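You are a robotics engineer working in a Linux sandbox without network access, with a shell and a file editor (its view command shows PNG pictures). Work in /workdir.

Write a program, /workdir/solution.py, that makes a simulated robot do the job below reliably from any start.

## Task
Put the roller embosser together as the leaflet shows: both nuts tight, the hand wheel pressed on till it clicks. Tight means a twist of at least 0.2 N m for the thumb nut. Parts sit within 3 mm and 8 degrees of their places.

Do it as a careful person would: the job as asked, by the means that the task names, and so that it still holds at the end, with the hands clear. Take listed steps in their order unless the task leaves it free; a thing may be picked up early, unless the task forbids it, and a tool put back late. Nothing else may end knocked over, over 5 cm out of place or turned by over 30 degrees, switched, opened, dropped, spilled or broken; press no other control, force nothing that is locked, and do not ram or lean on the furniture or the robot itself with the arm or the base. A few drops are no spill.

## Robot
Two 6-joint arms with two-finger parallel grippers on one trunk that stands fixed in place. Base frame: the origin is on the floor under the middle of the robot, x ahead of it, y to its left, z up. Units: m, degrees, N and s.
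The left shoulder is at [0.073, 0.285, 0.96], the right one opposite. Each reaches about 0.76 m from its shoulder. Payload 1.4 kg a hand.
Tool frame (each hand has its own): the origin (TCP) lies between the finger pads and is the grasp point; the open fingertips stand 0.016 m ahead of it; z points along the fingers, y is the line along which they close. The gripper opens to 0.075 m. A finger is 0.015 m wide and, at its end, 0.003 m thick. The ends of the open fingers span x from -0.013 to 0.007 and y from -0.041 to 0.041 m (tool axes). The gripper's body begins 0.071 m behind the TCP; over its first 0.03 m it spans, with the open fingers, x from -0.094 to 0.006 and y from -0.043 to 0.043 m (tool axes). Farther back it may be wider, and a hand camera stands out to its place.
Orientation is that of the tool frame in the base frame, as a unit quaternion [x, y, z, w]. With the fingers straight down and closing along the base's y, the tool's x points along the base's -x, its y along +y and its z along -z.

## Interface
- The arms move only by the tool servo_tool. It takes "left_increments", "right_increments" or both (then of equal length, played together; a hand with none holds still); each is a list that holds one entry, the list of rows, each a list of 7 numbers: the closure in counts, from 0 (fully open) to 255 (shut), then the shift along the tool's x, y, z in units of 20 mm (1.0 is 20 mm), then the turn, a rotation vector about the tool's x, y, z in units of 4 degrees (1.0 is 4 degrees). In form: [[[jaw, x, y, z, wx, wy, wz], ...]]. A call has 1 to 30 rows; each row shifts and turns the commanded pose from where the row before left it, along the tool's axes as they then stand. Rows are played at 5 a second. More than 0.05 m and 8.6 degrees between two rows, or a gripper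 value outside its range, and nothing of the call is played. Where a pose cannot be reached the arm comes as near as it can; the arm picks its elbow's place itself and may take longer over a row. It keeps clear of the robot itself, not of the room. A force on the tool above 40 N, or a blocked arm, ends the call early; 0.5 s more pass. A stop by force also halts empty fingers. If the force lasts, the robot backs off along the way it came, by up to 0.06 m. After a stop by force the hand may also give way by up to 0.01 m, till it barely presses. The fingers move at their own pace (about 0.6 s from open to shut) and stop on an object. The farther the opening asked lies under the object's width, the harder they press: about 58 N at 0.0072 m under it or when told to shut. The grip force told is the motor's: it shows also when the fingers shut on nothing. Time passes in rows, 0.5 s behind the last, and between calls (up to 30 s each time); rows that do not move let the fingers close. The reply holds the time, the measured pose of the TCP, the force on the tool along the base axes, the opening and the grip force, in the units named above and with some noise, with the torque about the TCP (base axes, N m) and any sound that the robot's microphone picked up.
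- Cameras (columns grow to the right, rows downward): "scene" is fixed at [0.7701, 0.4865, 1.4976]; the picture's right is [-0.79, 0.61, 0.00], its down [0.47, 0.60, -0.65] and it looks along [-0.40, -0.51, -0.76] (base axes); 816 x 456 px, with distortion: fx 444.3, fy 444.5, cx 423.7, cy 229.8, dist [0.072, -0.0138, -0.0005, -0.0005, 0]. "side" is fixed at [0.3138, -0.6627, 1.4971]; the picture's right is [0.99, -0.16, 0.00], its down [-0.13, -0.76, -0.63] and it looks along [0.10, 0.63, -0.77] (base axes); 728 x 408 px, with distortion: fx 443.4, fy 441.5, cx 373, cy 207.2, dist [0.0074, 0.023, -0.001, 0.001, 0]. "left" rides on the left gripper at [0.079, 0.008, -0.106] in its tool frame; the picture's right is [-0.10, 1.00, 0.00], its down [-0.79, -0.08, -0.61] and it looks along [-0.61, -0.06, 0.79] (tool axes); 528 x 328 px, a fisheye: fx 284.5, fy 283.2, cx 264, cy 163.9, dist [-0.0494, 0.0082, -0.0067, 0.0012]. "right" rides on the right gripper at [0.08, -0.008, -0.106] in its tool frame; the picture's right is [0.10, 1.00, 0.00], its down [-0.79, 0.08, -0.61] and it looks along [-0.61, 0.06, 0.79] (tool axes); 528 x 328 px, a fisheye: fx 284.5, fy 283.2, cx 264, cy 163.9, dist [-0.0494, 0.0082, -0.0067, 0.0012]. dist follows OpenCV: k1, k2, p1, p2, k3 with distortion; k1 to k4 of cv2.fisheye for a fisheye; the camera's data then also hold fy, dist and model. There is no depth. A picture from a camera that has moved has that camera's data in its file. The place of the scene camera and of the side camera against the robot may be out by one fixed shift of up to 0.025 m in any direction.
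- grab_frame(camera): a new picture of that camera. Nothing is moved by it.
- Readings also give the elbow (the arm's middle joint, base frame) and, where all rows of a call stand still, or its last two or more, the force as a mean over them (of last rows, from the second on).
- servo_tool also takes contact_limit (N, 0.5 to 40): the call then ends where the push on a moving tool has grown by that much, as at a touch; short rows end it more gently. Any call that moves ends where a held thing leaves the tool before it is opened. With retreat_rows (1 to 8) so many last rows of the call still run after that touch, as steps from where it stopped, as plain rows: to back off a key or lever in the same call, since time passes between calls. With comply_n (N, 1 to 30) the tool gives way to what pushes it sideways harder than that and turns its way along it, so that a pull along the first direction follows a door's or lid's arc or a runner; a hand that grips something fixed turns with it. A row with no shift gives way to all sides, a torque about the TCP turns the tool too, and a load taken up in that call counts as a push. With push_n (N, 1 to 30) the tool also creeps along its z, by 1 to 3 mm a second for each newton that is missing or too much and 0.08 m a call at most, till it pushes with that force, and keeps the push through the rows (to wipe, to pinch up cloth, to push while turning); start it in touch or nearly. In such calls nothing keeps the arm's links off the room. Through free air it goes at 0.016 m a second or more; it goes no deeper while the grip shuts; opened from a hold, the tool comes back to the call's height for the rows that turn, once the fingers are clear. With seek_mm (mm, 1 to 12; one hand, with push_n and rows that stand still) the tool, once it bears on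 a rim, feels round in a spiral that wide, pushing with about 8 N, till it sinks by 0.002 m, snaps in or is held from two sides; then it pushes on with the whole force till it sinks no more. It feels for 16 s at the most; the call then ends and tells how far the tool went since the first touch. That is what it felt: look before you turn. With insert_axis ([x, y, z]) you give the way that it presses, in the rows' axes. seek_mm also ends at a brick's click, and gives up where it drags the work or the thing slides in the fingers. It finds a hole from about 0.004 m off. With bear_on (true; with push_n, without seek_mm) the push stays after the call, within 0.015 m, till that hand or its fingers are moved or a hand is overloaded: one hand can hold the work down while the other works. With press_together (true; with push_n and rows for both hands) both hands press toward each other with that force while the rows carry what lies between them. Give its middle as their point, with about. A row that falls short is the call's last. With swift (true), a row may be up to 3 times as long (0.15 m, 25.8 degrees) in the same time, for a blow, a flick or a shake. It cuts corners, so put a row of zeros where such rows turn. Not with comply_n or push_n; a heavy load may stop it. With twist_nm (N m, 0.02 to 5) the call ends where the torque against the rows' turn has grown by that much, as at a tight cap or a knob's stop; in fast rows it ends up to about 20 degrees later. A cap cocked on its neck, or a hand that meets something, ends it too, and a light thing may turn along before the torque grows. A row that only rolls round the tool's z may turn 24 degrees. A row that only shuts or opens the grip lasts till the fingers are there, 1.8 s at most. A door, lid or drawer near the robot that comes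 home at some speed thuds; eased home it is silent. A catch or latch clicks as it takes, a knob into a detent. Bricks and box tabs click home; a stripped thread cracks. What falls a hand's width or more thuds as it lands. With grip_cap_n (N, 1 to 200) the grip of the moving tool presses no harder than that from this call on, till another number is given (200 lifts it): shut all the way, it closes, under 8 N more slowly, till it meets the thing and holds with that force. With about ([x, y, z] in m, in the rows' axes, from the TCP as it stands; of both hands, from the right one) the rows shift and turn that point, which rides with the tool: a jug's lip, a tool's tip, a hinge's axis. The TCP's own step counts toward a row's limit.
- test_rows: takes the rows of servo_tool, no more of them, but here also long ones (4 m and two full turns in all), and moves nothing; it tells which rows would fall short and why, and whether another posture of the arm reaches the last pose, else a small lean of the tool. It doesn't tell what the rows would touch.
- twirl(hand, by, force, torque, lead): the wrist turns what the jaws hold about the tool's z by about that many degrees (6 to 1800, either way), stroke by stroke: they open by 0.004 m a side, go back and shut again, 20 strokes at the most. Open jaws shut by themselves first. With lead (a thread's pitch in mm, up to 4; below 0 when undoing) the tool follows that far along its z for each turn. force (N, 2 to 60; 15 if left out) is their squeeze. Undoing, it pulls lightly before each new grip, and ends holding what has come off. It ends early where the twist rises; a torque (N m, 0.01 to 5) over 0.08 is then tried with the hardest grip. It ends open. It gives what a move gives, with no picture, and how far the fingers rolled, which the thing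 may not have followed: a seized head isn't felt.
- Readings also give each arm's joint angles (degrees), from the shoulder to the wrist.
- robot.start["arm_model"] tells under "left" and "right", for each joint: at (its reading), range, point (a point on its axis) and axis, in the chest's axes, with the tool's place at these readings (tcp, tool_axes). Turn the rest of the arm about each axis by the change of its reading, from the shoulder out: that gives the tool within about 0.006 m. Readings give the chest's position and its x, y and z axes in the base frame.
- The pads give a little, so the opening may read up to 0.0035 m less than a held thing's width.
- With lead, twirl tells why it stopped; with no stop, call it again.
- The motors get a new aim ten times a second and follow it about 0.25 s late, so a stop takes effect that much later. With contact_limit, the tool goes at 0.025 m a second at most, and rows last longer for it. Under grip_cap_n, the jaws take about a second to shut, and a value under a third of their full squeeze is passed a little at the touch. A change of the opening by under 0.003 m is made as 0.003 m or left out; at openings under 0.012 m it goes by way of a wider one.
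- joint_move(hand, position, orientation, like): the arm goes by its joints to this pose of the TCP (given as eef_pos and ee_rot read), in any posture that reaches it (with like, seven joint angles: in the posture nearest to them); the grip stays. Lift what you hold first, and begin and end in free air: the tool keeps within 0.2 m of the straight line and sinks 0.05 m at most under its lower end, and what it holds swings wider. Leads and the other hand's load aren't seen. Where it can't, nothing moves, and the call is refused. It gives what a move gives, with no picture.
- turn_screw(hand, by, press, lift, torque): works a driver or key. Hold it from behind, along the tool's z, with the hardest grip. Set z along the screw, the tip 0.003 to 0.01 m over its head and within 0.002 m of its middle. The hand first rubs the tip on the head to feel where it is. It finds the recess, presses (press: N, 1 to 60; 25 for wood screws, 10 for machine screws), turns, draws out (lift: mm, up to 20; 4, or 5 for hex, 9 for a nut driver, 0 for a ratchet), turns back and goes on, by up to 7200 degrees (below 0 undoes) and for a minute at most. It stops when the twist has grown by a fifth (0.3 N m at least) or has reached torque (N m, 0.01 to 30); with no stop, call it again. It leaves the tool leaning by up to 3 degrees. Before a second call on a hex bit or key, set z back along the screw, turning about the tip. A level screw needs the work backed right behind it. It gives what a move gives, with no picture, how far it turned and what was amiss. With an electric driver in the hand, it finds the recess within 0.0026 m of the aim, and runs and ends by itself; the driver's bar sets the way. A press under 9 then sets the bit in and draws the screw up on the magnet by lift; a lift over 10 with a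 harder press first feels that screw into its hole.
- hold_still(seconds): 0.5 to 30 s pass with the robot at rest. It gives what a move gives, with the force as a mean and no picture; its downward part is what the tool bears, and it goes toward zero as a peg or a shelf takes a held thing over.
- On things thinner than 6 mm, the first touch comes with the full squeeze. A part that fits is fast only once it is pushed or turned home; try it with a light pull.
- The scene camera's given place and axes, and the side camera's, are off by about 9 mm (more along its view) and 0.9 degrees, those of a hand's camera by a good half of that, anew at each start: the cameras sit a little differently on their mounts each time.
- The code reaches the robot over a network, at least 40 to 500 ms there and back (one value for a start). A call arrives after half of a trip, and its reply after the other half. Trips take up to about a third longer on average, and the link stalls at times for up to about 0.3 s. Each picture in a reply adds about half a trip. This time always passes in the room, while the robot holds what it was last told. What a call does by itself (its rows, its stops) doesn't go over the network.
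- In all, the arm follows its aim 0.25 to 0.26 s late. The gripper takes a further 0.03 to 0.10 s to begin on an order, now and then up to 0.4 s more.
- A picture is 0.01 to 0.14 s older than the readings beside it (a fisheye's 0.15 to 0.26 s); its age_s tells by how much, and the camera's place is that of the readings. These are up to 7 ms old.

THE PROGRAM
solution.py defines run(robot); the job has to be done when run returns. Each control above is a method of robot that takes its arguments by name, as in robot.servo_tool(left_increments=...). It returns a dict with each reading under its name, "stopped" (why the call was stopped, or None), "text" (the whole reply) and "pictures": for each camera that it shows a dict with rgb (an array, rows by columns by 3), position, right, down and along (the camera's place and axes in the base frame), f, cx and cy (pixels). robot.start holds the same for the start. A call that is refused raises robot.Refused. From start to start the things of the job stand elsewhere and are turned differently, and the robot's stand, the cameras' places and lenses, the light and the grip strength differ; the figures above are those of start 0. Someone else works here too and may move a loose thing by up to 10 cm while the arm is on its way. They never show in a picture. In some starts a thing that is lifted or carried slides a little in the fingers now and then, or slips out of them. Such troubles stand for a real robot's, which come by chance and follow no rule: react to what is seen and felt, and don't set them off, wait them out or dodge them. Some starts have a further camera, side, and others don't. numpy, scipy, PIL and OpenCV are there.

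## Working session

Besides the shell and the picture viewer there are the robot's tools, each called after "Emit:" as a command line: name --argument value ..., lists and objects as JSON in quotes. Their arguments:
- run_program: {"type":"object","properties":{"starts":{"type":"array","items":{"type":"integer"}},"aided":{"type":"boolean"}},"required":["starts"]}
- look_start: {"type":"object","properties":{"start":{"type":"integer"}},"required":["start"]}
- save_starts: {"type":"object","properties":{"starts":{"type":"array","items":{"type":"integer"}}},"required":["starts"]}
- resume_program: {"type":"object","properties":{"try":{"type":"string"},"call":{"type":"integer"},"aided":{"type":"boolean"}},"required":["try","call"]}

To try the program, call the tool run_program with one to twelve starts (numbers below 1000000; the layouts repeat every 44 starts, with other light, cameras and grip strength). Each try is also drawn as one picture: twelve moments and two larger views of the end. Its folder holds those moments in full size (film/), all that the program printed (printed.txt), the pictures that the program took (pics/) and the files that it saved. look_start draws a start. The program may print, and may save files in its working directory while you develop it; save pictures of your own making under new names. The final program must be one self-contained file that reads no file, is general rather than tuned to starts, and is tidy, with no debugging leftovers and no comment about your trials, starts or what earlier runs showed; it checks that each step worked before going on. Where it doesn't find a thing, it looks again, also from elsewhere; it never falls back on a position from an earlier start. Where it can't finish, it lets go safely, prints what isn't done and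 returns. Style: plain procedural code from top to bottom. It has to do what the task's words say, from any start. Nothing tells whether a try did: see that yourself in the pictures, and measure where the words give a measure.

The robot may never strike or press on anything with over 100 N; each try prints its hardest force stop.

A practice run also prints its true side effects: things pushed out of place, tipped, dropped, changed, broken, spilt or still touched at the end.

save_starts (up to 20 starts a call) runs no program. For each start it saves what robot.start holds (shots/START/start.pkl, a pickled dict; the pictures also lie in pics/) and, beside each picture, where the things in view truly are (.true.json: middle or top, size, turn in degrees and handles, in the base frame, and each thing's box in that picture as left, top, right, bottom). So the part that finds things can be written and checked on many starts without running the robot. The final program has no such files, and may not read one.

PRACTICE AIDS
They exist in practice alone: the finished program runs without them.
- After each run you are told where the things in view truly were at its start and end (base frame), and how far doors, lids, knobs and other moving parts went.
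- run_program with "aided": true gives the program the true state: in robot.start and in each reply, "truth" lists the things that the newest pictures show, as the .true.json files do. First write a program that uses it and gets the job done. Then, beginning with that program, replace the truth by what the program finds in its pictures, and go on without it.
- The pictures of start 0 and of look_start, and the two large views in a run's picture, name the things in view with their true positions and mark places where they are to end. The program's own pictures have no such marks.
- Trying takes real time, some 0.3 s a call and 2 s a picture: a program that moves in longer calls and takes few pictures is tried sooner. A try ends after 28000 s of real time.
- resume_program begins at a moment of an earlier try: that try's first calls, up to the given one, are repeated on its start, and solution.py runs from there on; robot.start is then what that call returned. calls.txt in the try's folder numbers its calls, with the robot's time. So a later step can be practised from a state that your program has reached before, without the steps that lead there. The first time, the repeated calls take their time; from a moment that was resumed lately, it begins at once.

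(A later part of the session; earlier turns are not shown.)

View /workdir/scratch/v.png

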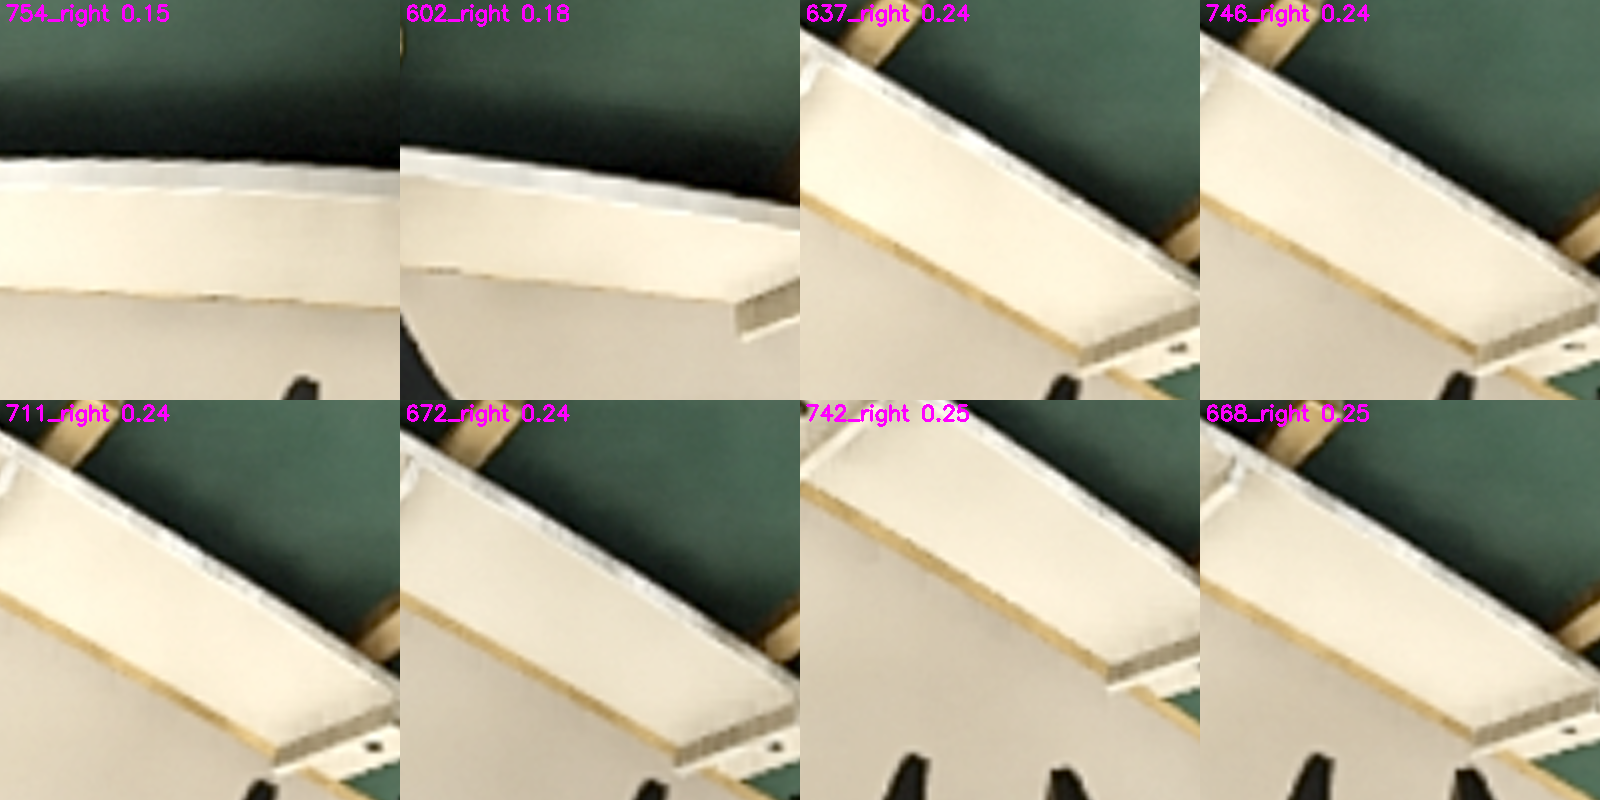

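```bash
cd /workdir && ls && wc -l src/*.py && cat src/n_nuts.py
```

```text
000_hover_nut.jpg
000_hover_nut.view
pics
runs
scratch
shots
solution.py
src
start0
tools
   186 src/a_geom.py
   102 src/b_track.py
    93 src/c_arm.py
   106 src/d_parts.py
   188 src/e_fit.py
    95 src/f_find.py
   324 src/g_detect.py
   206 src/h_robot.py
   228 src/j_survey.py
   356 src/k_plan.py
   232 src/l_handle.py
   163 src/m_frame.py
   170 src/m_seat.py
    75 src/n_check.py
    93 src/n_nuts.py
    47 src/o_wheel.py
   119 src/p_build.py
  2783 total


# ---------------------------------------------------------------- running the thumb nuts down

NUT_OPEN, NUT_HELD, NUT_LOST = 0.043, 0.0215, 0.0222
# A nut goes down a millimetre a turn, and takes about six turns.
NUT_TRAVEL = 6 * MM


def longest_run(good):
    """Start and length of the longest row of true values."""
    edges = np.flatnonzero(np.diff(np.r_[0, good, 0]))
    starts, lengths = edges[::2], edges[1::2] - edges[::2]
    return (starts[lengths.argmax()], lengths.max()) if len(starts) else (0, 0)


def stroke_for(arm, middle):
    """Tool poses 5 degrees apart, clockwise, on the longest turn that the arm can give a nut whose middle is there."""
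    best, headings = [], np.arange(0, -720, -5)
    for tilt in (0, 10, -10, 20, -20, 30, -30):
        tilted = turn(Y, tilt) @ pose(DOWN) @ shift(0.08 * MM * tilt, 0, -14.5 * MM)
        grasp = shift(z=-MM - apply(tilted, FINGER_POINTS[:5])[:, 2].min()) @ tilted
        tools = np.array([shift(*middle) @ turn(Z, angle) @ grasp for angle in headings])
        start, length = longest_run(joint_room(arm, tools) > 4)
        if min(length, 37) > len(best) + 4:
            best = list(tools[start + max(length - 37, 0) // 2:][:min(length, 37)])
    return best


def twist_lag(arm):
    """By how many degrees the hand trails a clockwise command; the wrist gives a degree for about 0.115 N m."""
    return np.degrees(gap(arm["aim"], arm["read"])[5])


def tighten(cell, arm, most):
    """Turns the nut on with the hardest grip till it takes about 0.4 N m, by so many degrees at most. Returns whether it did."""
    set_opening(cell, arm, 0.0)
    start = arm["read"]
    for _ in range(20):
        aim = nudged(arm["aim"], np.r_[np.zeros(5), np.radians(twist_lag(arm) - 7)], apply(arm["aim"], 0.012 * Z))
        if apart(start, aim)[1] > most or not play(cell, [(arm, [aim] * 2)]) or arm["opening"] < 0.018:
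            return False
        if twist_lag(arm) > 3.3 and cell["reply"][arm["hand"] + "_wrist_torque"][2] > 0.38:
            return True
    return False


def run_down(cell, arm, nut, tools):
    """Turns the nut stroke by stroke, quickly for the first five turns, and tightens it. Returns whether it got tight."""
    settle_at(cell, arm, grip_height(nut) @ tools[0], 1.2 * MM)
    stroke = [reading_for(arm, tool) for tool in tools]
    lead, strain, snug = (arm["aim"] - stroke[0])[:3, 3], np.zeros(3), False
    for _ in range(10 * 72 // len(stroke)):
        aims = [shift(*lead + strain * k / len(stroke)) @ reading for k, reading in enumerate(stroke)]
        if snug:
            settle_at(cell, arm, tools[0], 2 * MM, 2)
            if tighten(cell, arm, min(5 * len(stroke), 85)):
                return True
        else:
            arm["asked"] = NUT_HELD
            play(cell, [(arm, [arm["aim"]] + aims[::-4 if nut["turns"] < 5.1 else -2][::-1])], swift=True, twist_nm=0.15)
            if arm["opening"] < NUT_LOST:
                return False
        snug = not snug and (bool(cell["reply"]["stopped"]) or twist_lag(arm) > 2)
        strain += 0.5 * gap(arm["aim"], arm["read"])[:3] * (1, 1, 0)
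        here = np.argmin([apart(arm["aim"], aim)[1] for aim in aims])
        nut["turns"] += here / 72
        arm["asked"] = NUT_OPEN
        play(cell, [(arm, [arm["aim"]] * 2 + aims[:here + 1:4][::-1])], swift=True)
        lead += 0.5 * gap(arm["read"], grip_height(nut) @ stroke[0])[:3]
    return False


def grip_height(nut):
    """The fingers take a nut higher up while it is still high on its stud."""
    return shift(z=0.5 * max(NUT_TRAVEL - nut["turns"] * MM, 0))


def screw_down(cell, nut):
    """Brings a hand over a nut on its stud and screws it down. Returns the arm, and whether the nut got tight."""
    middle = (cell["frame"]["pose"] @ nut["seat"]["pose"])[:3, 3]
    arm, tools = max(((arm, stroke_for(arm, middle)) for arm in cell["arms"]),
                     key=lambda choice: len(choice[1]) - 20 * np.linalg.norm(middle - choice[0]["shoulder"]))
    if len(tools) < 14:
        raise Trouble("a thumb nut is out of reach")
    park(cell, other_arm(cell, arm))
    arm["asked"] = NUT_OPEN
    travel(cell, arm, shift(z=0.022) @ tools[0])
    look_at_frame(cell, arm)
    tools = [shift(*((cell["frame"]["pose"] @ nut["seat"]["pose"])[:3, 3] - middle)) @ tool for tool in tools]
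    tight = run_down(cell, arm, nut, tools)
    let_go(cell, arm, NUT_OPEN, 0.02 * Z)
    return arm, tight
```

```bash
cd /workdir && cat src/g_detect.py
```

```text
# ---------------------------------------------------------------- finding the parts

# Mean and scatter of log(red / green), log(blue / green) and log(brightness), with the table top as white.
COLOURS = {"frame": ((0.62, 0.16, -0.05), (0.22, 0.09, 0.45)), "bridge": ((0.56, 0.15, 0.0), (0.2, 0.09, 0.4)),
           "pad": ((1.45, -0.15, -0.3), (0.33, 0.15, 0.7)), "half": ((0.16, -0.92, -0.3), (0.15, 0.3, 0.9)),
           "flower": ((0.19, -1.05, -0.1), (0.13, 0.32, 0.5)), "wheel": ((-1.3, -0.02, -0.6), (0.33, 0.12, 0.6)),
           "rubber": ((0.03, 0.0, -2.05), (0.14, 0.14, 0.45)), "double": ((0.02, -0.1, -0.5), (0.12, 0.14, 0.65)),
           "nut": ((-0.06, 0.09, 0.1), (0.08, 0.11, 0.5)), "feed": ((-0.04, 0.04, 0.3), (0.06, 0.07, 0.3)),
           "mat": ((-0.36, -0.16, -0.92), (0.09, 0.08, 0.32)), "wood": ((0.11, -0.3, -0.15), (0.07, 0.13, 0.3))}
# The ways a part can lie, each with the turn about the vertical after which it looks the same.
UPRIGHT, ON_SIDE, ON_END = np.eye(4), turn(Y, 90), turn(X, 90)
LIES = {"half": [(UPRIGHT, 180), (turn(X, 180), 180), (ON_SIDE, 360), (ON_END, 360)],
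        "double": [(UPRIGHT, 180), (ON_SIDE, 180), (ON_END, 180)], "pad": [(UPRIGHT, 180), (ON_SIDE, 180), (ON_END, 180)],
        "nut": [(UPRIGHT, 1), (ON_END, 180)], "wheel": [(UPRIGHT, 180), (ON_SIDE, 1)],
        "frame": [(UPRIGHT, 360)], "rubber": [(UPRIGHT, 360)], "flower": [(UPRIGHT, 180)],
        "bridge": [(UPRIGHT, 180)], "feed": [(UPRIGHT, 180)]}
# The share of its edges that the pictures have to bear out for a part to count as found.
LEAST_SUPPORT = {"frame": 0.27, "bridge": 0.36, "rubber": 0.23, "flower": 0.22, "feed": 0.36, "wheel": 0.33,
                 "pad": 0.33, "half": 0.33, "double": 0.38, "nut": 0.52}
PALE = ("double", "nut")
STUB = np.outer(np.arange(96, 110), X) * MM
GRID = np.stack(np.meshgrid(np.arange(-204, 261, 4), np.arange(-580, 561, 4), [0], indexing="ij"), -1)[:, :, 0] * MM


def beyond_mat(cell, points):
    """How far outside the mat's edge the points lie, along the mat's x and y."""
    return np.abs(apply(inverse(cell["mat"]["pose"]), points)[..., :2]) - MAT_HALF * MM


def on_base(cell, points):
    """Which points are over the frame's base, as long as its place is known."""
    if not among(cell.get("frame"), cell["things"]):
        return np.zeros(points.shape[:-1], bool)
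    return (np.abs(apply(inverse(cell["frame"]["pose"]), points)[..., :2]) < BASE_HALF).all(-1)


def ground_height(cell, points):
    off_mat = beyond_mat(cell, points).max(-1) > 0
    return cell["mat"]["pose"][2, 3] + MM * np.where(on_base(cell, points), BASE_TOP, -MAT_THICKNESS * off_mat)


def resting(cell, kind, where):
    """The pose moved up or down till the part's lowest corners are on the ground."""
    corners = apply(where, SHAPES[kind]["corners"])
    lowest = corners[:, 2].min()
    return shift(z=ground_height(cell, corners[corners[:, 2] < lowest + 1.5 * MM].mean(0)) - lowest) @ where


def bell(features, mean, scatter):
    squares = np.square((features - np.float32(mean)) / np.float32(scatter))
    return np.exp(-0.5 * squares @ np.ones(3, np.float32)) / np.float32(np.prod(scatter))


def colour_features(view):
    logs = np.log(balanced(view) + 0.04)
    features = np.dstack([logs[..., 0] - logs[..., 1], logs[..., 2] - logs[..., 1], logs.max(2)])
    features[view["rgb"].max(2) > 245, 1] *= 1.5
    return features


def study_colours(cell, view, sought=None):
    """Adds to a view its colour features, how likely each pixel is bare ground, and which pixels nothing known covers."""
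    features = colour_features(view)
    rows, columns = features.shape[:2]
    coarse = np.stack(np.meshgrid(np.arange(0.5, columns, 2), np.arange(0.5, rows, 2)), -1)
    view["rays"] = sight_lines(view["lens"], coarse)
    ground = on_plane(view["camera"], view["rays"], cell["mat"]["pose"][2, 3])
    outside = cv2.resize(beyond_mat(cell, ground).max(1).reshape(coarse.shape[:2]), (columns, rows))
    base = on_base(cell, on_plane(view["camera"], view["rays"], cell["mat"]["pose"][2, 3] + BASE_TOP * MM))
    base = cv2.resize(cv2.dilate(base.reshape(coarse.shape[:2]).astype(np.float32), np.ones((9, 9))), (columns, rows))
    table, small = np.zeros(3, np.float32), features[::4, ::4]
    for scatter in ((0.08, 0.08, 0.35), (0.04, 0.05, 0.15)):
        weights = (bell(small, table, scatter) * (outside[::4, ::4] > 0))[:, :, None] + np.float32(1e-3)
        table = cv2.GaussianBlur(small * weights, (0, 0), 6) / cv2.GaussianBlur(weights, (0, 0), 6)[:, :, None]
    view["features"], view["off mat"] = features.astype(np.float16), outside > 5 * MM
    view["ground"] = ((outside > -3 * MM) * bell(features, cv2.resize(table, (columns, rows)), (0.035, 0.045, 0.11))
                      + (outside < 3 * MM) * bell(features, *COLOURS["mat"]) + base * bell(features, *COLOURS["frame"])
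                      + np.where(np.abs(outside + 3 * MM) < 8 * MM, 1, 0.03) * bell(features, *COLOURS["wood"])).astype(np.float32)
    view["open"] = np.ones(coarse.shape[:2], np.float32)
    cover(view, gripper_shape(view["opening"])["pieces"][:7], view["camera"] @ inverse(view["arm"]["mount"]), 0.2)
    for thing in [cell["rests"], STAND] + cell["things"]:
        if thing is not sought:
            cover(view, thing["shape"]["pieces"][thing is cell.get("frame"):], thing["pose"], thing["shape"]["radius"])


def cover(view, pieces, where, radius):
    """Marks the pixels that show these convex pieces."""
    camera = inverse(where) @ view["camera"]
    rays = view["rays"] @ camera[:3, :3].T
    near = np.flatnonzero(np.linalg.norm(np.cross(rays, camera[:3, 3]), axis=1) < radius + 2 * MM)
    view["open"].flat[near[blocked(pieces, camera[:3, 3] + rays[near], camera[:3, 3], 1.5 * MM)]] = 0


def evidence(view, kind):
    """For each pixel, from -1 (surely not the colour of this kind of part) to 1 (surely so)."""
    own = bell(view["features"].astype(np.float32), *COLOURS[kind])
    return cv2.morphologyEx((own - view["ground"] - 1) / (own + view["ground"] + 1), cv2.MORPH_OPEN, np.ones((3, 3)))


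def edge_evidence(view, kind):
    """The same for a pale part beside the mat, which may show against the table top only by its edges."""
    uncovered = cv2.resize(cv2.erode(view["open"], np.ones((3, 3))), view["ground"].shape[::-1]) > 0.99
    edges = np.linalg.norm(line_field(view, 0.8), axis=2) * (view["off mat"] & uncovered)
    filled = cv2.morphologyEx(edges, cv2.MORPH_CLOSE, cv2.getStructuringElement(cv2.MORPH_ELLIPSE, (15, 15)))
    return (4 * filled - 0.4).clip(0, 2) * (bell(view["features"].astype(np.float32), *COLOURS[kind]) > 1) - 1


def openness(view, pixels):
    return sample(view["open"], pixels / 2 - 0.25) * in_picture(view, pixels)


def from_above(cell, views, images, height):
    """What the images show on the grid, at a height over the ground, and how well each place is seen."""
    points = apply(cell["mat"]["pose"], GRID.reshape(-1, 3))
    points[:, 2] = ground_height(cell, points) + height
    total, weights = 0, 1e-9
    for view, image in zip(views, images):
        local = apply(inverse(view["camera"]), points)
        pixels = project(view["lens"], local)
        weight = openness(view, pixels) * (0.3 / np.linalg.norm(local, axis=1)) ** 5
        total, weights = total + weight * sample(image, pixels), weights + weight
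    return ((total - 0.02) / (weights + 0.02)).reshape(GRID.shape[:2]).astype(np.float32), weights.reshape(GRID.shape[:2])


def orientations(kind):
    step = 15 if SHAPES[kind]["radius"] < 0.04 else 4
    return [turn(Z, yaw) @ lie for lie, period in LIES[kind] for yaw in range(0, period, step)]


def likely_places(cell, views, images, kind, count):
    """Places where a patch has the part's colour and outline from above, each with the orientations that suit it."""
    shape, turns = SHAPES[kind], orientations(kind)
    above = from_above(cell, views, images, {"double": 20, "wheel": 24, "rubber": 18, "flower": 18}.get(kind, 10) * MM)[0]
    if kind not in ("frame", "bridge"):
        length = 19 if shape["radius"] < 0.04 else 45
        above -= np.maximum(*[cv2.morphologyEx(above, cv2.MORPH_OPEN, np.ones(size)) for size in ((1, length), (length, 1))]) + 1
    half, scores = int(shape["radius"] / (4 * MM)) + 3, []
    skin = shape["skin"][np.abs(shape["skin"][:, 0]) < (0.05 if kind in ROLLERS else 1)]
    for where in turns:
        inside = np.zeros((2 * half + 1, 2 * half + 1), np.float32)
        inside[tuple((half + apply(where, skin)[:, :2] / (4 * MM)).round().astype(int).T)] = 1
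        around = cv2.dilate(inside, np.ones((5, 5))) - inside
        scores.append(cv2.filter2D(above, -1, inside / inside.sum() - 0.4 * around / around.sum()).astype(np.float16))
    scores = np.array(scores)
    best, places = scores.max(0).astype(float), []
    best -= 12 * np.maximum(GRID[..., 0] - 0.17, 0) + 9 * (GRID[..., 0] < -0.19)
    while len(places) < count and best.max() > -0.45:
        row, column = np.unravel_index(best.argmax(), best.shape)
        local = scores[:, row, column]
        suited = local > local.max() - (0.16 if shape["radius"] > 0.04 else 9)
        turned = pose(cell["mat"]["pose"][:3, :3])
        place = apply(cell["mat"]["pose"], GRID[row, column])
        places.append((np.r_[place[:2], ground_height(cell, place)], [turned @ where for where, keep in zip(turns, suited) if keep]))
        best[np.linalg.norm(GRID - GRID[row, column], axis=2) < max(0.022, 0.4 * shape["radius"])] = -9
    return places


def best_views(views, place, count):
    """The numbers of the views that show a place best."""
    marks = []
    for view in views:
        local = apply(inverse(view["camera"]), place + 0.015 * np.array([X + Z, Z - X, Y + Z, Z - Y, Z]))
        marks.append(openness(view, project(view["lens"], local)).mean() ** 2 / np.linalg.norm(local[-1]) ** 2)
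    return [k for k in np.argsort(marks)[::-1][:count] if marks[k] > 0.2 * max(marks)]


def rate_pose(view, field, image, kind, where, moves):
    """How well edges and colour bear out a part at this pose plus each of the moves, and how much of it is in view."""
    shape, in_camera = SHAPES[kind], inverse(view["camera"]) @ where
    eye, moves = inverse(in_camera)[:3, 3], moves @ view["camera"][:3, :3]
    edges = drawn_edges(view, in_camera, *outline(shape, eye), shape["step"])
    if edges["length"].sum() < 30:
        return np.zeros(len(moves)), np.zeros(len(moves)), 0.0
    edges = thinned(edges, 48 if shape["radius"] < 0.04 else 120)
    weights = openness(view, edges["pixels"]) / len(edges["pixels"])
    lines = agreement(field, edges["pixels"] + np.einsum("nij,mj->mni", edges["drift"], moves), edges["normals"]) @ weights
    facing = (shape["normals"] * unit(eye - shape["skin"])).sum(1).clip(0)
    if kind in ROLLERS:
        facing *= np.abs(shape["skin"][:, 0]) < 0.049
    chosen = np.searchsorted(np.cumsum(facing), spaced(0, facing.sum(), facing.sum() / 40))
    pixels, slope = project(view["lens"], apply(in_camera, shape["skin"][chosen]), True)
    colour = sample(image, pixels + np.einsum("nij,mj->mni", slope, moves)) @ openness(view, pixels) / len(pixels)
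    return lines, colour, weights.sum()


def leaning(cell, kind, place, turns):
    """The orientations, and those that the part takes where it hangs over the edge of the mat."""
    beyond = beyond_mat(cell, place)
    if abs(beyond.max()) > 0.024 or SHAPES[kind]["radius"] > 0.04 or len(turns) > 100:
        return turns
    outward = cell["mat"]["pose"][:3, beyond.argmax()]
    axis = np.cross(Z, outward * np.sign(outward @ (place - cell["mat"]["pose"][:3, 3])))
    return turns + [turn(axis, tilt) @ where for tilt in (20, 31, 43) for where in turns if abs(where[2, 1]) < 0.5]


def propped(turns):
    """Orientations of a part that has fallen with one side on something low."""
    return [turn(spin(np.radians(way) * Z) @ X, 27) @ where for way in range(0, 360, 45) for where in turns[::2]]


def settle(cell, views, thing, others, reaches=(3, 3, 2)):
    """Fits a part that lies on the ground; a part that comes out nearly level is fitted again as level."""
    kind = thing["kind"]
    raised = kind in ("bridge", "feed")
    tilted = raised or np.abs(thing["pose"][2, :3]).max() < np.cos(np.radians(1))
    for first in (True, False):
        thing["spread"] = spread_of((4 * MM, 4 * MM, (5 if raised else 0.8) * MM), (6, 6, 8) if tilted else (0.3, 0.3, 8))
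        adjust(views, [thing], reaches, others)
        axis = np.abs(thing["pose"][2, :3]).argmax()
        up = thing["pose"][:3, axis] * np.sign(thing["pose"][2, axis])
        if angle_between(up, Z) < {"bridge": 0, "feed": 2.5}.get(kind, 7):
            thing["pose"], tilted = nudged(thing["pose"], np.r_[0, 0, 0, np.cross(up, Z)]), False
        if first and not raised:
            thing["pose"] = resting(cell, kind, thing["pose"])


def merit(thing):
    """The length of a fitted thing's edges that is borne out, less what chance would give."""
    return thing["seen"] * (thing["support"] - 0.24)


def bareness(views, points):
    """The share of these points at which, and just beside which, the views show bare ground."""
    bare, shown = 0.5, 1.0
    for view in views:
        pixels = project(view["lens"], apply(inverse(view["camera"]), points))
        weights = openness(view, pixels)
        bare += sample(cv2.erode(view["ground"] / (view["ground"] + 20), np.ones((3, 3))), pixels) @ weights
        shown += weights.sum()
    return bare / shown


def appraise(views, thing, others):
    """Notes how much of a fitted part looks like bare ground, and how much better its edges match there than a little aside."""
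    moves = [np.zeros(2)] + [radius * spin((k * np.pi / 4 + radius) * Z)[0, :2] for radius in (4, 7) for k in range(8)]
    borne = np.zeros(len(moves))
    for view in views:
        edges = edges_of(view, thing, *visible_outline(view, thing, others))
        if len(edges["points"]) > 5:
            borne += [edge_terms(view, dict(edges, pixels=edges["pixels"] + move), 2)[2] @ edges["length"] for move in moves]
    thing["distinct"] = (borne[0] - borne[1:].max()) / max(thing["seen"], 60)
    thing["bare"] = bareness(views, apply(thing["pose"], thing["shape"]["skin"][::5]))


def borne_out(thing, expected=False):
    """Whether an appraised part is really there. Less is asked of one that is where it was expected."""
    support, distinct = thing["support"] / LEAST_SUPPORT[thing["kind"]], thing["distinct"]
    if thing["seen"] < 60 or thing["bare"] > 0.3 and thing["kind"] not in PALE:
        return False
    if expected:
        return support > 1.3 or support > 0.8 and distinct > 0.03 or distinct > 0.13
    return support > 1 and distinct > 0.03 or distinct > 0.22


def convincing(thing):
    """Whether an appraised part is there though none was known to be. Colour says little about a pale one."""
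    off_colour = thing["colour"] < -0.55
    if thing["kind"] in PALE:
        return thing["support"] + thing["distinct"] > LEAST_SUPPORT[thing["kind"]] + (0.22 if off_colour else 0.125)
    return borne_out(thing, thing["kind"] == "frame") and (thing["distinct"] > 0.22 or not off_colour)


def with_groove(view, found, before):
    """The pose of a half bearing, turned over if need be: the wall of its groove shows dark red, its back doesn't."""
    eye = unit((inverse(found) @ view["camera"])[:3, 3])
    if abs(eye[0]) > 0.7:
        return found
    if abs(eye[2]) < 0.5 or abs(eye[1]) < 0.25 * abs(eye[2]):
        return found if found[:3, 2] @ before[:3, 2] > 0 else found @ turn(X, 180)
    facing = found if eye[2] > 0 else found @ turn(X, 180)
    top = np.array([[(x, y, 7) for x in range(-7, 8, 2)] for y in np.r_[-8.3, 8.3, -4.2:4.3:1.2]]) * MM
    pixels = project(view["lens"], apply(inverse(view["camera"]) @ facing, top.reshape(-1, 3))).reshape(len(top), -1, 2)
    logs = np.log(sample(cv2.GaussianBlur(view["rgb"], (0, 0), 0.5).astype(np.float32), pixels) + 6)
    redness = np.median(logs[..., 0] - logs[..., 1], axis=1)
    return facing if (redness[2:-1] + redness[3:]).max() - redness[:2].sum() > 0.36 else facing @ turn(X, 180)


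def fit_at(cell, views, images, kind, place, turns, others, reach=0.008):
    """The part near a place that suits the views best, with its mark, or None."""
    chosen = best_views(views, place, 3)
    if not chosen:
        return None
    views, images = [views[k] for k in chosen], [images[k] for k in chosen]
    nearness = min(np.linalg.norm(view["camera"][:3, 3] - place) for view in views)
    fields = [line_field(view, 1.6 if nearness > 0.22 else 2.2) for view in views]
    colour_weight = 0.08 if kind == "double" else 0.25
    heights = {"bridge": (0, 4, 8, 12), "feed": (0, 8)}.get(kind, (0,))
    moves = np.stack(np.meshgrid(*[np.arange(-reach, reach + 1e-6, 2 * MM)] * 2, np.array(heights) * MM), -1).reshape(-1, 3)

    def rate(where, steps):
        lines, colour, seen = zip(*[rate_pose(*shown, kind, where, steps) for shown in zip(views, fields, images)])
        return sum(lines) / (sum(seen) + 0.1), sum(colour) / (sum(seen) + 0.1)

    guesses, fitted = [], []
    for where in leaning(cell, kind, place, turns):
        where = resting(cell, kind, shift(*place) @ where)
        lines, colour = rate(where, moves)
        marks = lines + colour_weight * colour
        guesses.append((marks.max(), shift(*moves[marks.argmax()]) @ where))
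    for _, where in sorted(guesses, key=lambda guess: -guess[0])[:5]:
        thing = make_thing(kind, where, spread_of((3 * MM, 3 * MM, 4 * MM), (9, 5, 2)))
        if kind in ROLLERS + ("bridge",):
            thing["spread"] = spread_of((3 * MM, 3 * MM, 4 * MM), (10, 5, 2) if kind == "bridge" else (0.1, 0.3, 2), where[:3, :3])
            search_thing(views, thing, others)
        settle(cell, views, thing, others)
        thing["colour"] = rate(thing["pose"], np.zeros((1, 3)))[1][0]
        fitted.append(thing)
    best = max(fitted, key=lambda thing: merit(thing) / fitted[0]["seen"] + colour_weight * thing["colour"])
    if kind == "half":
        over = make_thing(kind, best["pose"] @ turn(X, 180))
        settle(cell, views, over, others)
        best = dict(max(best, over, key=merit), colour=best["colour"])
    if kind == "rubber" and bareness(views, apply(best["pose"], STUB)) > bareness(views, apply(best["pose"], -STUB)):
        best["pose"] = best["pose"] @ turn(Z, 180)
        settle(cell, views, best, others)
    appraise(views, best, others)
    return best


def overlap(a, b):
    """The share of a part's surface that would be inside another part."""
    return (distance_to(b["shape"]["pieces"], apply(inverse(b["pose"]) @ a["pose"], a["shape"]["skin"])) < 0).mean()
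```

```bash
cd /workdir && cat src/p_build.py
```

```text
# ---------------------------------------------------------------- the assembly, step by step

def candidates(cell, kind):
    """The parts of a kind that may go in next: one that is stuck on its way in, or else the loose ones."""
    things = [thing for thing in cell["things"] if thing["kind"] == kind]
    return [thing for thing in things if thing["seat"] and "stuck" in thing["seat"]] or [thing for thing in things if not thing["seat"]]


def next_move(cell, place):
    """The next move that brings a part nearer to this place. Where there is none, looks again, makes room and sets the frame right."""
    for attempt in range(6):
        if not candidates(cell, place["kind"]):
            search(cell, place["kind"])
        things = candidates(cell, place["kind"])
        if not things:
            raise Trouble("no " + place["name"] + " was found")
        plan = plan_move(cell, things, cell["frame"]["pose"] @ place["pose"])
        if plan:
            return plan
        if attempt == 3:
            bring_frame(cell)
        elif attempt in (0, 2):
            cell["mirages"].append(things[0]["pose"][:3, 3])
            look_for(cell, things[0])
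        elif attempt < 5:
            make_room(cell, things[0])
    raise Trouble("the " + place["name"] + " can't be taken where it lies")


def make_move(cell, plan, place):
    """Takes the part, and lays it down anew or puts it in. Returns whether it may now be in its place."""
    arm, thing = plan["arm"], plan["thing"]
    try:
        if not pick_up(cell, plan):
            return bool(thing["seat"])
        if plan["final"] and put_in(cell, plan, place["pose"]):
            return True
        set_down(cell, arm, None if plan["final"] else plan["release"])
    except Slip:
        let_go(cell, arm, plan["opening"], 0.02 * Z)
        if np.linalg.norm((thing["pose"] - cell["frame"]["pose"] @ place["pose"])[:2, 3]) < 0.03:
            return True
        look_for(cell, thing)
        return False
    if plan["final"]:
        find_frame(cell)
        bring_frame(cell)
    return False


def make_tight(cell, arm, nut, place):
    """Screws a nut down till it is tight and seen to be down. Returns False if it is not on its stud or has to come off again."""
    if not sits(cell, arm, nut, place, True):
        return False
    nut["turns"] = 0.0
    for _ in range(6):
        arm, tight = screw_down(cell, nut)
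        down = sits(cell, arm, nut, place)
        if down and tight:
            return True
        if not among(nut, cell["things"]):
            return False
        if down and nut["turns"] > 12:
            # A nut that spins freely on the bridge is upside down.
            note_stuck(cell, nut, nut["pose"] @ TURNED_OVER["nut"])
            return False
        nut["seat"] = place
    raise Trouble("a thumb nut did not get tight")


def make_click(cell, arm, wheel, place):
    """Presses the hand wheel till it is heard to click. Returns False if it is not on its stub."""
    wheel["seat"], wheel["pose"] = place, cell["frame"]["pose"] @ place["pose"]
    for attempt in range(8):
        if attempt in (2, 5) and not sits(cell, arm, wheel, place, True):
            return False
        if cell["clicked"] or press_wheel(cell, attempt):
            return True
    raise Trouble("the hand wheel did not click home")


def fit_part(cell, place):
    """Brings a part to its place in the frame and makes sure of it there, beginning anew after a mishap."""
    make_sure = {"nut": make_tight, "wheel": make_click}.get(place["kind"], sits)
    for arm in cell["arms"]:
        arm["shunned"] = []
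    for _ in range(16):
        plan, cell["clicked"] = next_move(cell, place), False
        if make_move(cell, plan, place) and make_sure(cell, plan["arm"], plan["thing"], place):
            return
    raise Trouble("the " + place["name"] + " did not go in")


def clear_hands(cell):
    """Lays down what a hand still holds, and takes both hands away from the work."""
    for arm in cell["arms"]:
        try:
            if arm["held"]:
                set_down(cell, arm)
        except Slip:
            let_go(cell, arm, arm["way back"]["opening"], 0.02 * Z)
        park(cell, arm)


def run(robot):
    cell, done = make_cell(robot), 0
    try:
        survey(cell)
        bring_frame(cell)
        for place in SEATS:
            fit_part(cell, place)
            done += 1
    except (Trouble, robot.Refused) as trouble:
        print("Stopped:", trouble)
        print("Not done:", ", ".join(place["name"] for place in SEATS[done:]))
    if cell["mat"]:
        clear_hands(cell)
```

```bash
cd /workdir && cat src/j_survey.py
```

```text
# ---------------------------------------------------------------- surveying the table

NEARLY_SHUT = 0.014
SURVEY_SPOTS = {"left": [(-50, 270), (140, 330), (80, 60), (-110, 60)],
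                "right": [(-110, -80), (60, -170), (-70, -270), (150, -400), (20, -440), (-120, -430)]}


def raised_views(cell, swing):
    """A view from each hand, drawn in and swung outward by so many degrees."""
    ways = []
    for arm in cell["arms"]:
        arm["asked"] = NEARLY_SHUT
        way = through_joints(arm, park_joints(arm, swing))
        ways.append((arm, way + way[-1:]))
    play(cell, ways)
    return [take_view(cell, arm) for arm in cell["arms"]]


def first_views(cell):
    """The pictures of the start, and more till they tell how the cameras sit and where the mat is."""
    views = [make_view(arm, cell["robot"].start["pictures"][arm["hand"]], arm["opening"]) for arm in cell["arms"]]
    for swing in (20, 0, 35, -10):
        views += raised_views(cell, swing)
        for arm in cell["arms"]:
            own = [view for view in views if view["arm"] is arm]
            find_mount(arm, own)
            find_white(arm, own)
        cell["mat"] = find_mat(views)
        if cell["mat"]:
            return views
    raise Trouble("the mat with the kit was not found")


def view_of(cell, arm, spot, distance, aside=0):
    park(cell, other_arm(cell, arm))
    if not arm["held"]:
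        arm["asked"] = NEARLY_SHUT
    travel(cell, arm, viewpoint(cell, arm, spot, distance, aside)[0])
    return take_view(cell, arm)


def tour(cell, arm, aside=0):
    return [view_of(cell, arm, apply(cell["mat"]["pose"], (x * MM, y * MM, 0)), 0.29, aside) for x, y in SURVEY_SPOTS[arm["hand"]]]


def best_viewer(cell, spot):
    return min((arm for arm in cell["arms"] if not arm["held"]), key=lambda arm: np.linalg.norm(spot - arm["shoulder"]))


def fit_camera(view, things, others, reaches, enough):
    """Fits a view's camera and copies of the things in it, searching more widely unless they match well enough. Returns the copies."""
    start, best = view["camera"], None
    for width in (1, 2.5):
        view["camera"], copies = start, [dict(thing) for thing in things]
        search_camera(view, copies, copies + others, spread_of(2 * MM * width, 0.5 * width))
        adjust([view], copies, reaches, copies + others, CAMERA_SPREAD * width ** 1.5)
        match = sum(thing["seen"] * thing["support"] for thing in copies) / sum(thing["seen"] for thing in copies)
        if not best or match > best[0] + 0.1:
            best = match, view["camera"], copies
        if match > enough:
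            break
    _, view["camera"], copies = best
    return copies


def align(cell, view, doubted=None):
    """Fits a view's camera to the mat and to the parts that lie where they are known to."""
    known = [thing for thing in cell["things"] if thing is not doubted and not (thing["seat"] and doubted is cell["frame"])
             and np.linalg.norm(thing["pose"][:3, 3] - view["camera"][:3, 3]) < 0.33 + thing["shape"]["radius"]]
    fit_camera(view, [dict(thing, spread=spread_of(0.7 * MM, 0.5)) for thing in [cell["mat"]] + known], [], (3, 3, 2), 0.5)
    view["arm"]["beyond"] = gap(true_tool(view["arm"], view["read"]), view["camera"] @ inverse(view["arm"]["mount"]))


def prepare(cell, view):
    align(cell, view)
    study_colours(cell, view)
    return view


def missing(cell, kind):
    return COUNTS[kind] - sum(thing["kind"] == kind for thing in cell["things"])


def accept(cell, views, thing):
    """Adds a part to those known, if it is borne out and in no other's place. Returns whether it did."""
    if not thing or thing["seen"] < 150 or not convincing(thing):
        return False
    beyond_doubt = thing["distinct"] * min(thing["seen"] / 300, 1) > 0.25
    if any(overlap(thing, other) > (0.2 if beyond_doubt else 0.04) for other in cell["things"]):
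        return False
    if not beyond_doubt and any(np.linalg.norm(place - thing["pose"][:3, 3]) < 0.025 for place in cell["mirages"]):
        return False
    if thing["kind"] in ("flower", "wheel") and thing["pose"][:3, 0] @ (cell["mat"]["pose"][:3, 1] - 2 * Z) > 0:
        thing["pose"] = thing["pose"] @ turn(Z, 180)
    cell["things"].append(thing)
    for view in views:
        cover(view, thing["shape"]["pieces"], thing["pose"], thing["shape"]["radius"])
    return True


def follow_clue(cell, views, kind, clue, closer_looks):
    """Tries the likely places for the missing parts of a kind, taking closer views of so many of them."""
    images, small = [clue(view, kind) for view in views], SHAPES[kind]["radius"] < 0.04
    for place, turns in likely_places(cell, views, images, kind, 2 * missing(cell, kind) + 3 + closer_looks):
        taken = any(distance_to(thing["shape"]["pieces"], apply(inverse(thing["pose"]), [place + 0.01 * Z]))[0] < 0.004
                    for thing in cell["things"])
        if missing(cell, kind) and not taken:
            if closer_looks > 0:
                views.append(prepare(cell, view_of(cell, best_viewer(cell, place), place, 0.19 if small else 0.25, 30)))
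                images.append(clue(views[-1], kind))
            thing = fit_at(cell, views, images, kind, place, turns, cell["things"], 0.02 if kind == "double" else 0.008)
            if not accept(cell, views, thing) and closer_looks > 0 and small and thing and thing["colour"] > -0.2:
                accept(cell, views, fit_at(cell, views, images, kind, place, propped(turns), cell["things"]))
            closer_looks -= 1


def find_parts(cell, views, kind, closer_looks=0):
    """Finds the missing parts of a kind in the views: by their colour and, if they are pale, by their edges."""
    for clue in (evidence, edge_evidence) if kind in PALE else (evidence,):
        if missing(cell, kind):
            follow_clue(cell, views, kind, clue, closer_looks)


def fit_together(cell, views):
    """Fits the mat, the parts, the cameras and the arms' errors to each other."""
    mat, things = cell["mat"], cell["things"]
    mat["spread"] = spread_of(4 * MM, (0.001, 0.001, 2))
    for thing in things:
        level = np.abs(thing["pose"][2, :3]).max() > np.cos(np.radians(0.5)) and thing["kind"] != "bridge"
        thing["spread"] = spread_of(4 * MM, (0.1, 0.1, 4) if level else 4)
    for arm in cell["arms"]:
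        arm["error"] = usual_error(arm)
    adjust(views, [mat] + things, (4, 4, 3, 2, 2, 2), things, CAMERA_SPREAD, cell["arms"])
    cell.update({kind: make_thing(kind, mat["pose"]) for kind in ("ground", "rests", "rim")})
    cell["leaflet"] = make_thing("leaflet", mat["pose"] @ LEAFLET_ON_MAT)


def study_views(cell, views):
    for arm in cell["arms"]:
        find_white(arm, [view for view in views if view["arm"] is arm])
    cell["mat"] = find_mat(views)
    align_with_mat(views, cell["mat"], cell["arms"])
    fit_together(cell, views)
    for view in views:
        study_colours(cell, view)
    for kind in COUNTS:
        find_parts(cell, views, kind)
        if kind in ("frame", "feed", "half", "nut"):
            for view in views:
                align(cell, view)
            fit_together(cell, views)
    for arm in cell["arms"]:
        arm["error weights"] = 0.5 * (arm["fit weights"] + arm["error weights"])


def survey(cell):
    """Finds the mat and the parts, and learns by how much each arm's readings are out."""
    views = first_views(cell)
    for arm in cell["arms"]:
        views += tour(cell, arm)
    study_views(cell, views)
    for kind in COUNTS:
        if missing(cell, kind):
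            find_parts(cell, views, kind, 3)
    cell["frame"] = the_frame(cell)


def the_frame(cell, near=None):
    """The frame among the known things; if it is missing, it is looked for."""
    if missing(cell, "frame"):
        search(cell, "frame", near)
    if missing(cell, "frame"):
        raise Trouble("the frame was not found")
    return next(thing for thing in cell["things"] if thing["kind"] == "frame")


def loose_parts(cell):
    return [thing for thing in cell["things"] if thing["kind"] != "frame" and not thing["seat"]]


def among(thing, things):
    return any(other is thing for other in things)


def forget(cell, thing):
    cell["things"] = [other for other in cell["things"] if other is not thing]


def find_again(cell, views, kind):
    """Finds the missing parts of a kind in the views, and first those that the views show to have been moved."""
    moved = []
    for thing in loose_parts(cell):
        nearest = sorted(views, key=lambda view: apart(view["camera"], thing["pose"])[0])[:3]
        others = [other for other in cell["things"] if other is not thing]
        kept = make_thing(thing["kind"], thing["pose"], spread_of(MM, 1))
        pushed = make_thing(thing["kind"], thing["pose"], spread_of((4 * MM, 4 * MM, 0.5 * MM), (0.5, 0.5, 5)))
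        search_thing(nearest, pushed, others)
        for guess in (kept, pushed):
            adjust(nearest, [guess], (3, 2, 2), others)
        if pushed["seen"] > 150 and pushed["support"] > max(kept["support"] + 0.08, LEAST_SUPPORT[thing["kind"]]):
            thing["pose"] = pushed["pose"]
        elif kept["seen"] > 150 and kept["support"] < 0.8 * LEAST_SUPPORT[thing["kind"]]:
            forget(cell, thing)
            moved.append(thing["kind"])
    for view in views:
        study_colours(cell, view)
    for one in COUNTS:
        if one == kind or one in moved:
            find_parts(cell, views, one)


def search(cell, kind, near=None):
    """Looks for a missing part: round the place where it was, then over the whole table, each time from other sides."""
    for aside in (0, 40, -40):
        views = []
        if near is not None:
            views += [prepare(cell, view_of(cell, best_viewer(cell, near), near + offset * Y, 0.3, aside)) for offset in (0.04, -0.04)]
            find_again(cell, views, kind)
        if missing(cell, kind):
            views += [prepare(cell, view) for arm in cell["arms"] if not arm["held"] for view in tour(cell, arm, aside)]
            find_again(cell, views, kind)
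        if missing(cell, kind):
            find_parts(cell, views, kind, 4)
        if not missing(cell, kind):
            return
        cell["mirages"] = []
```

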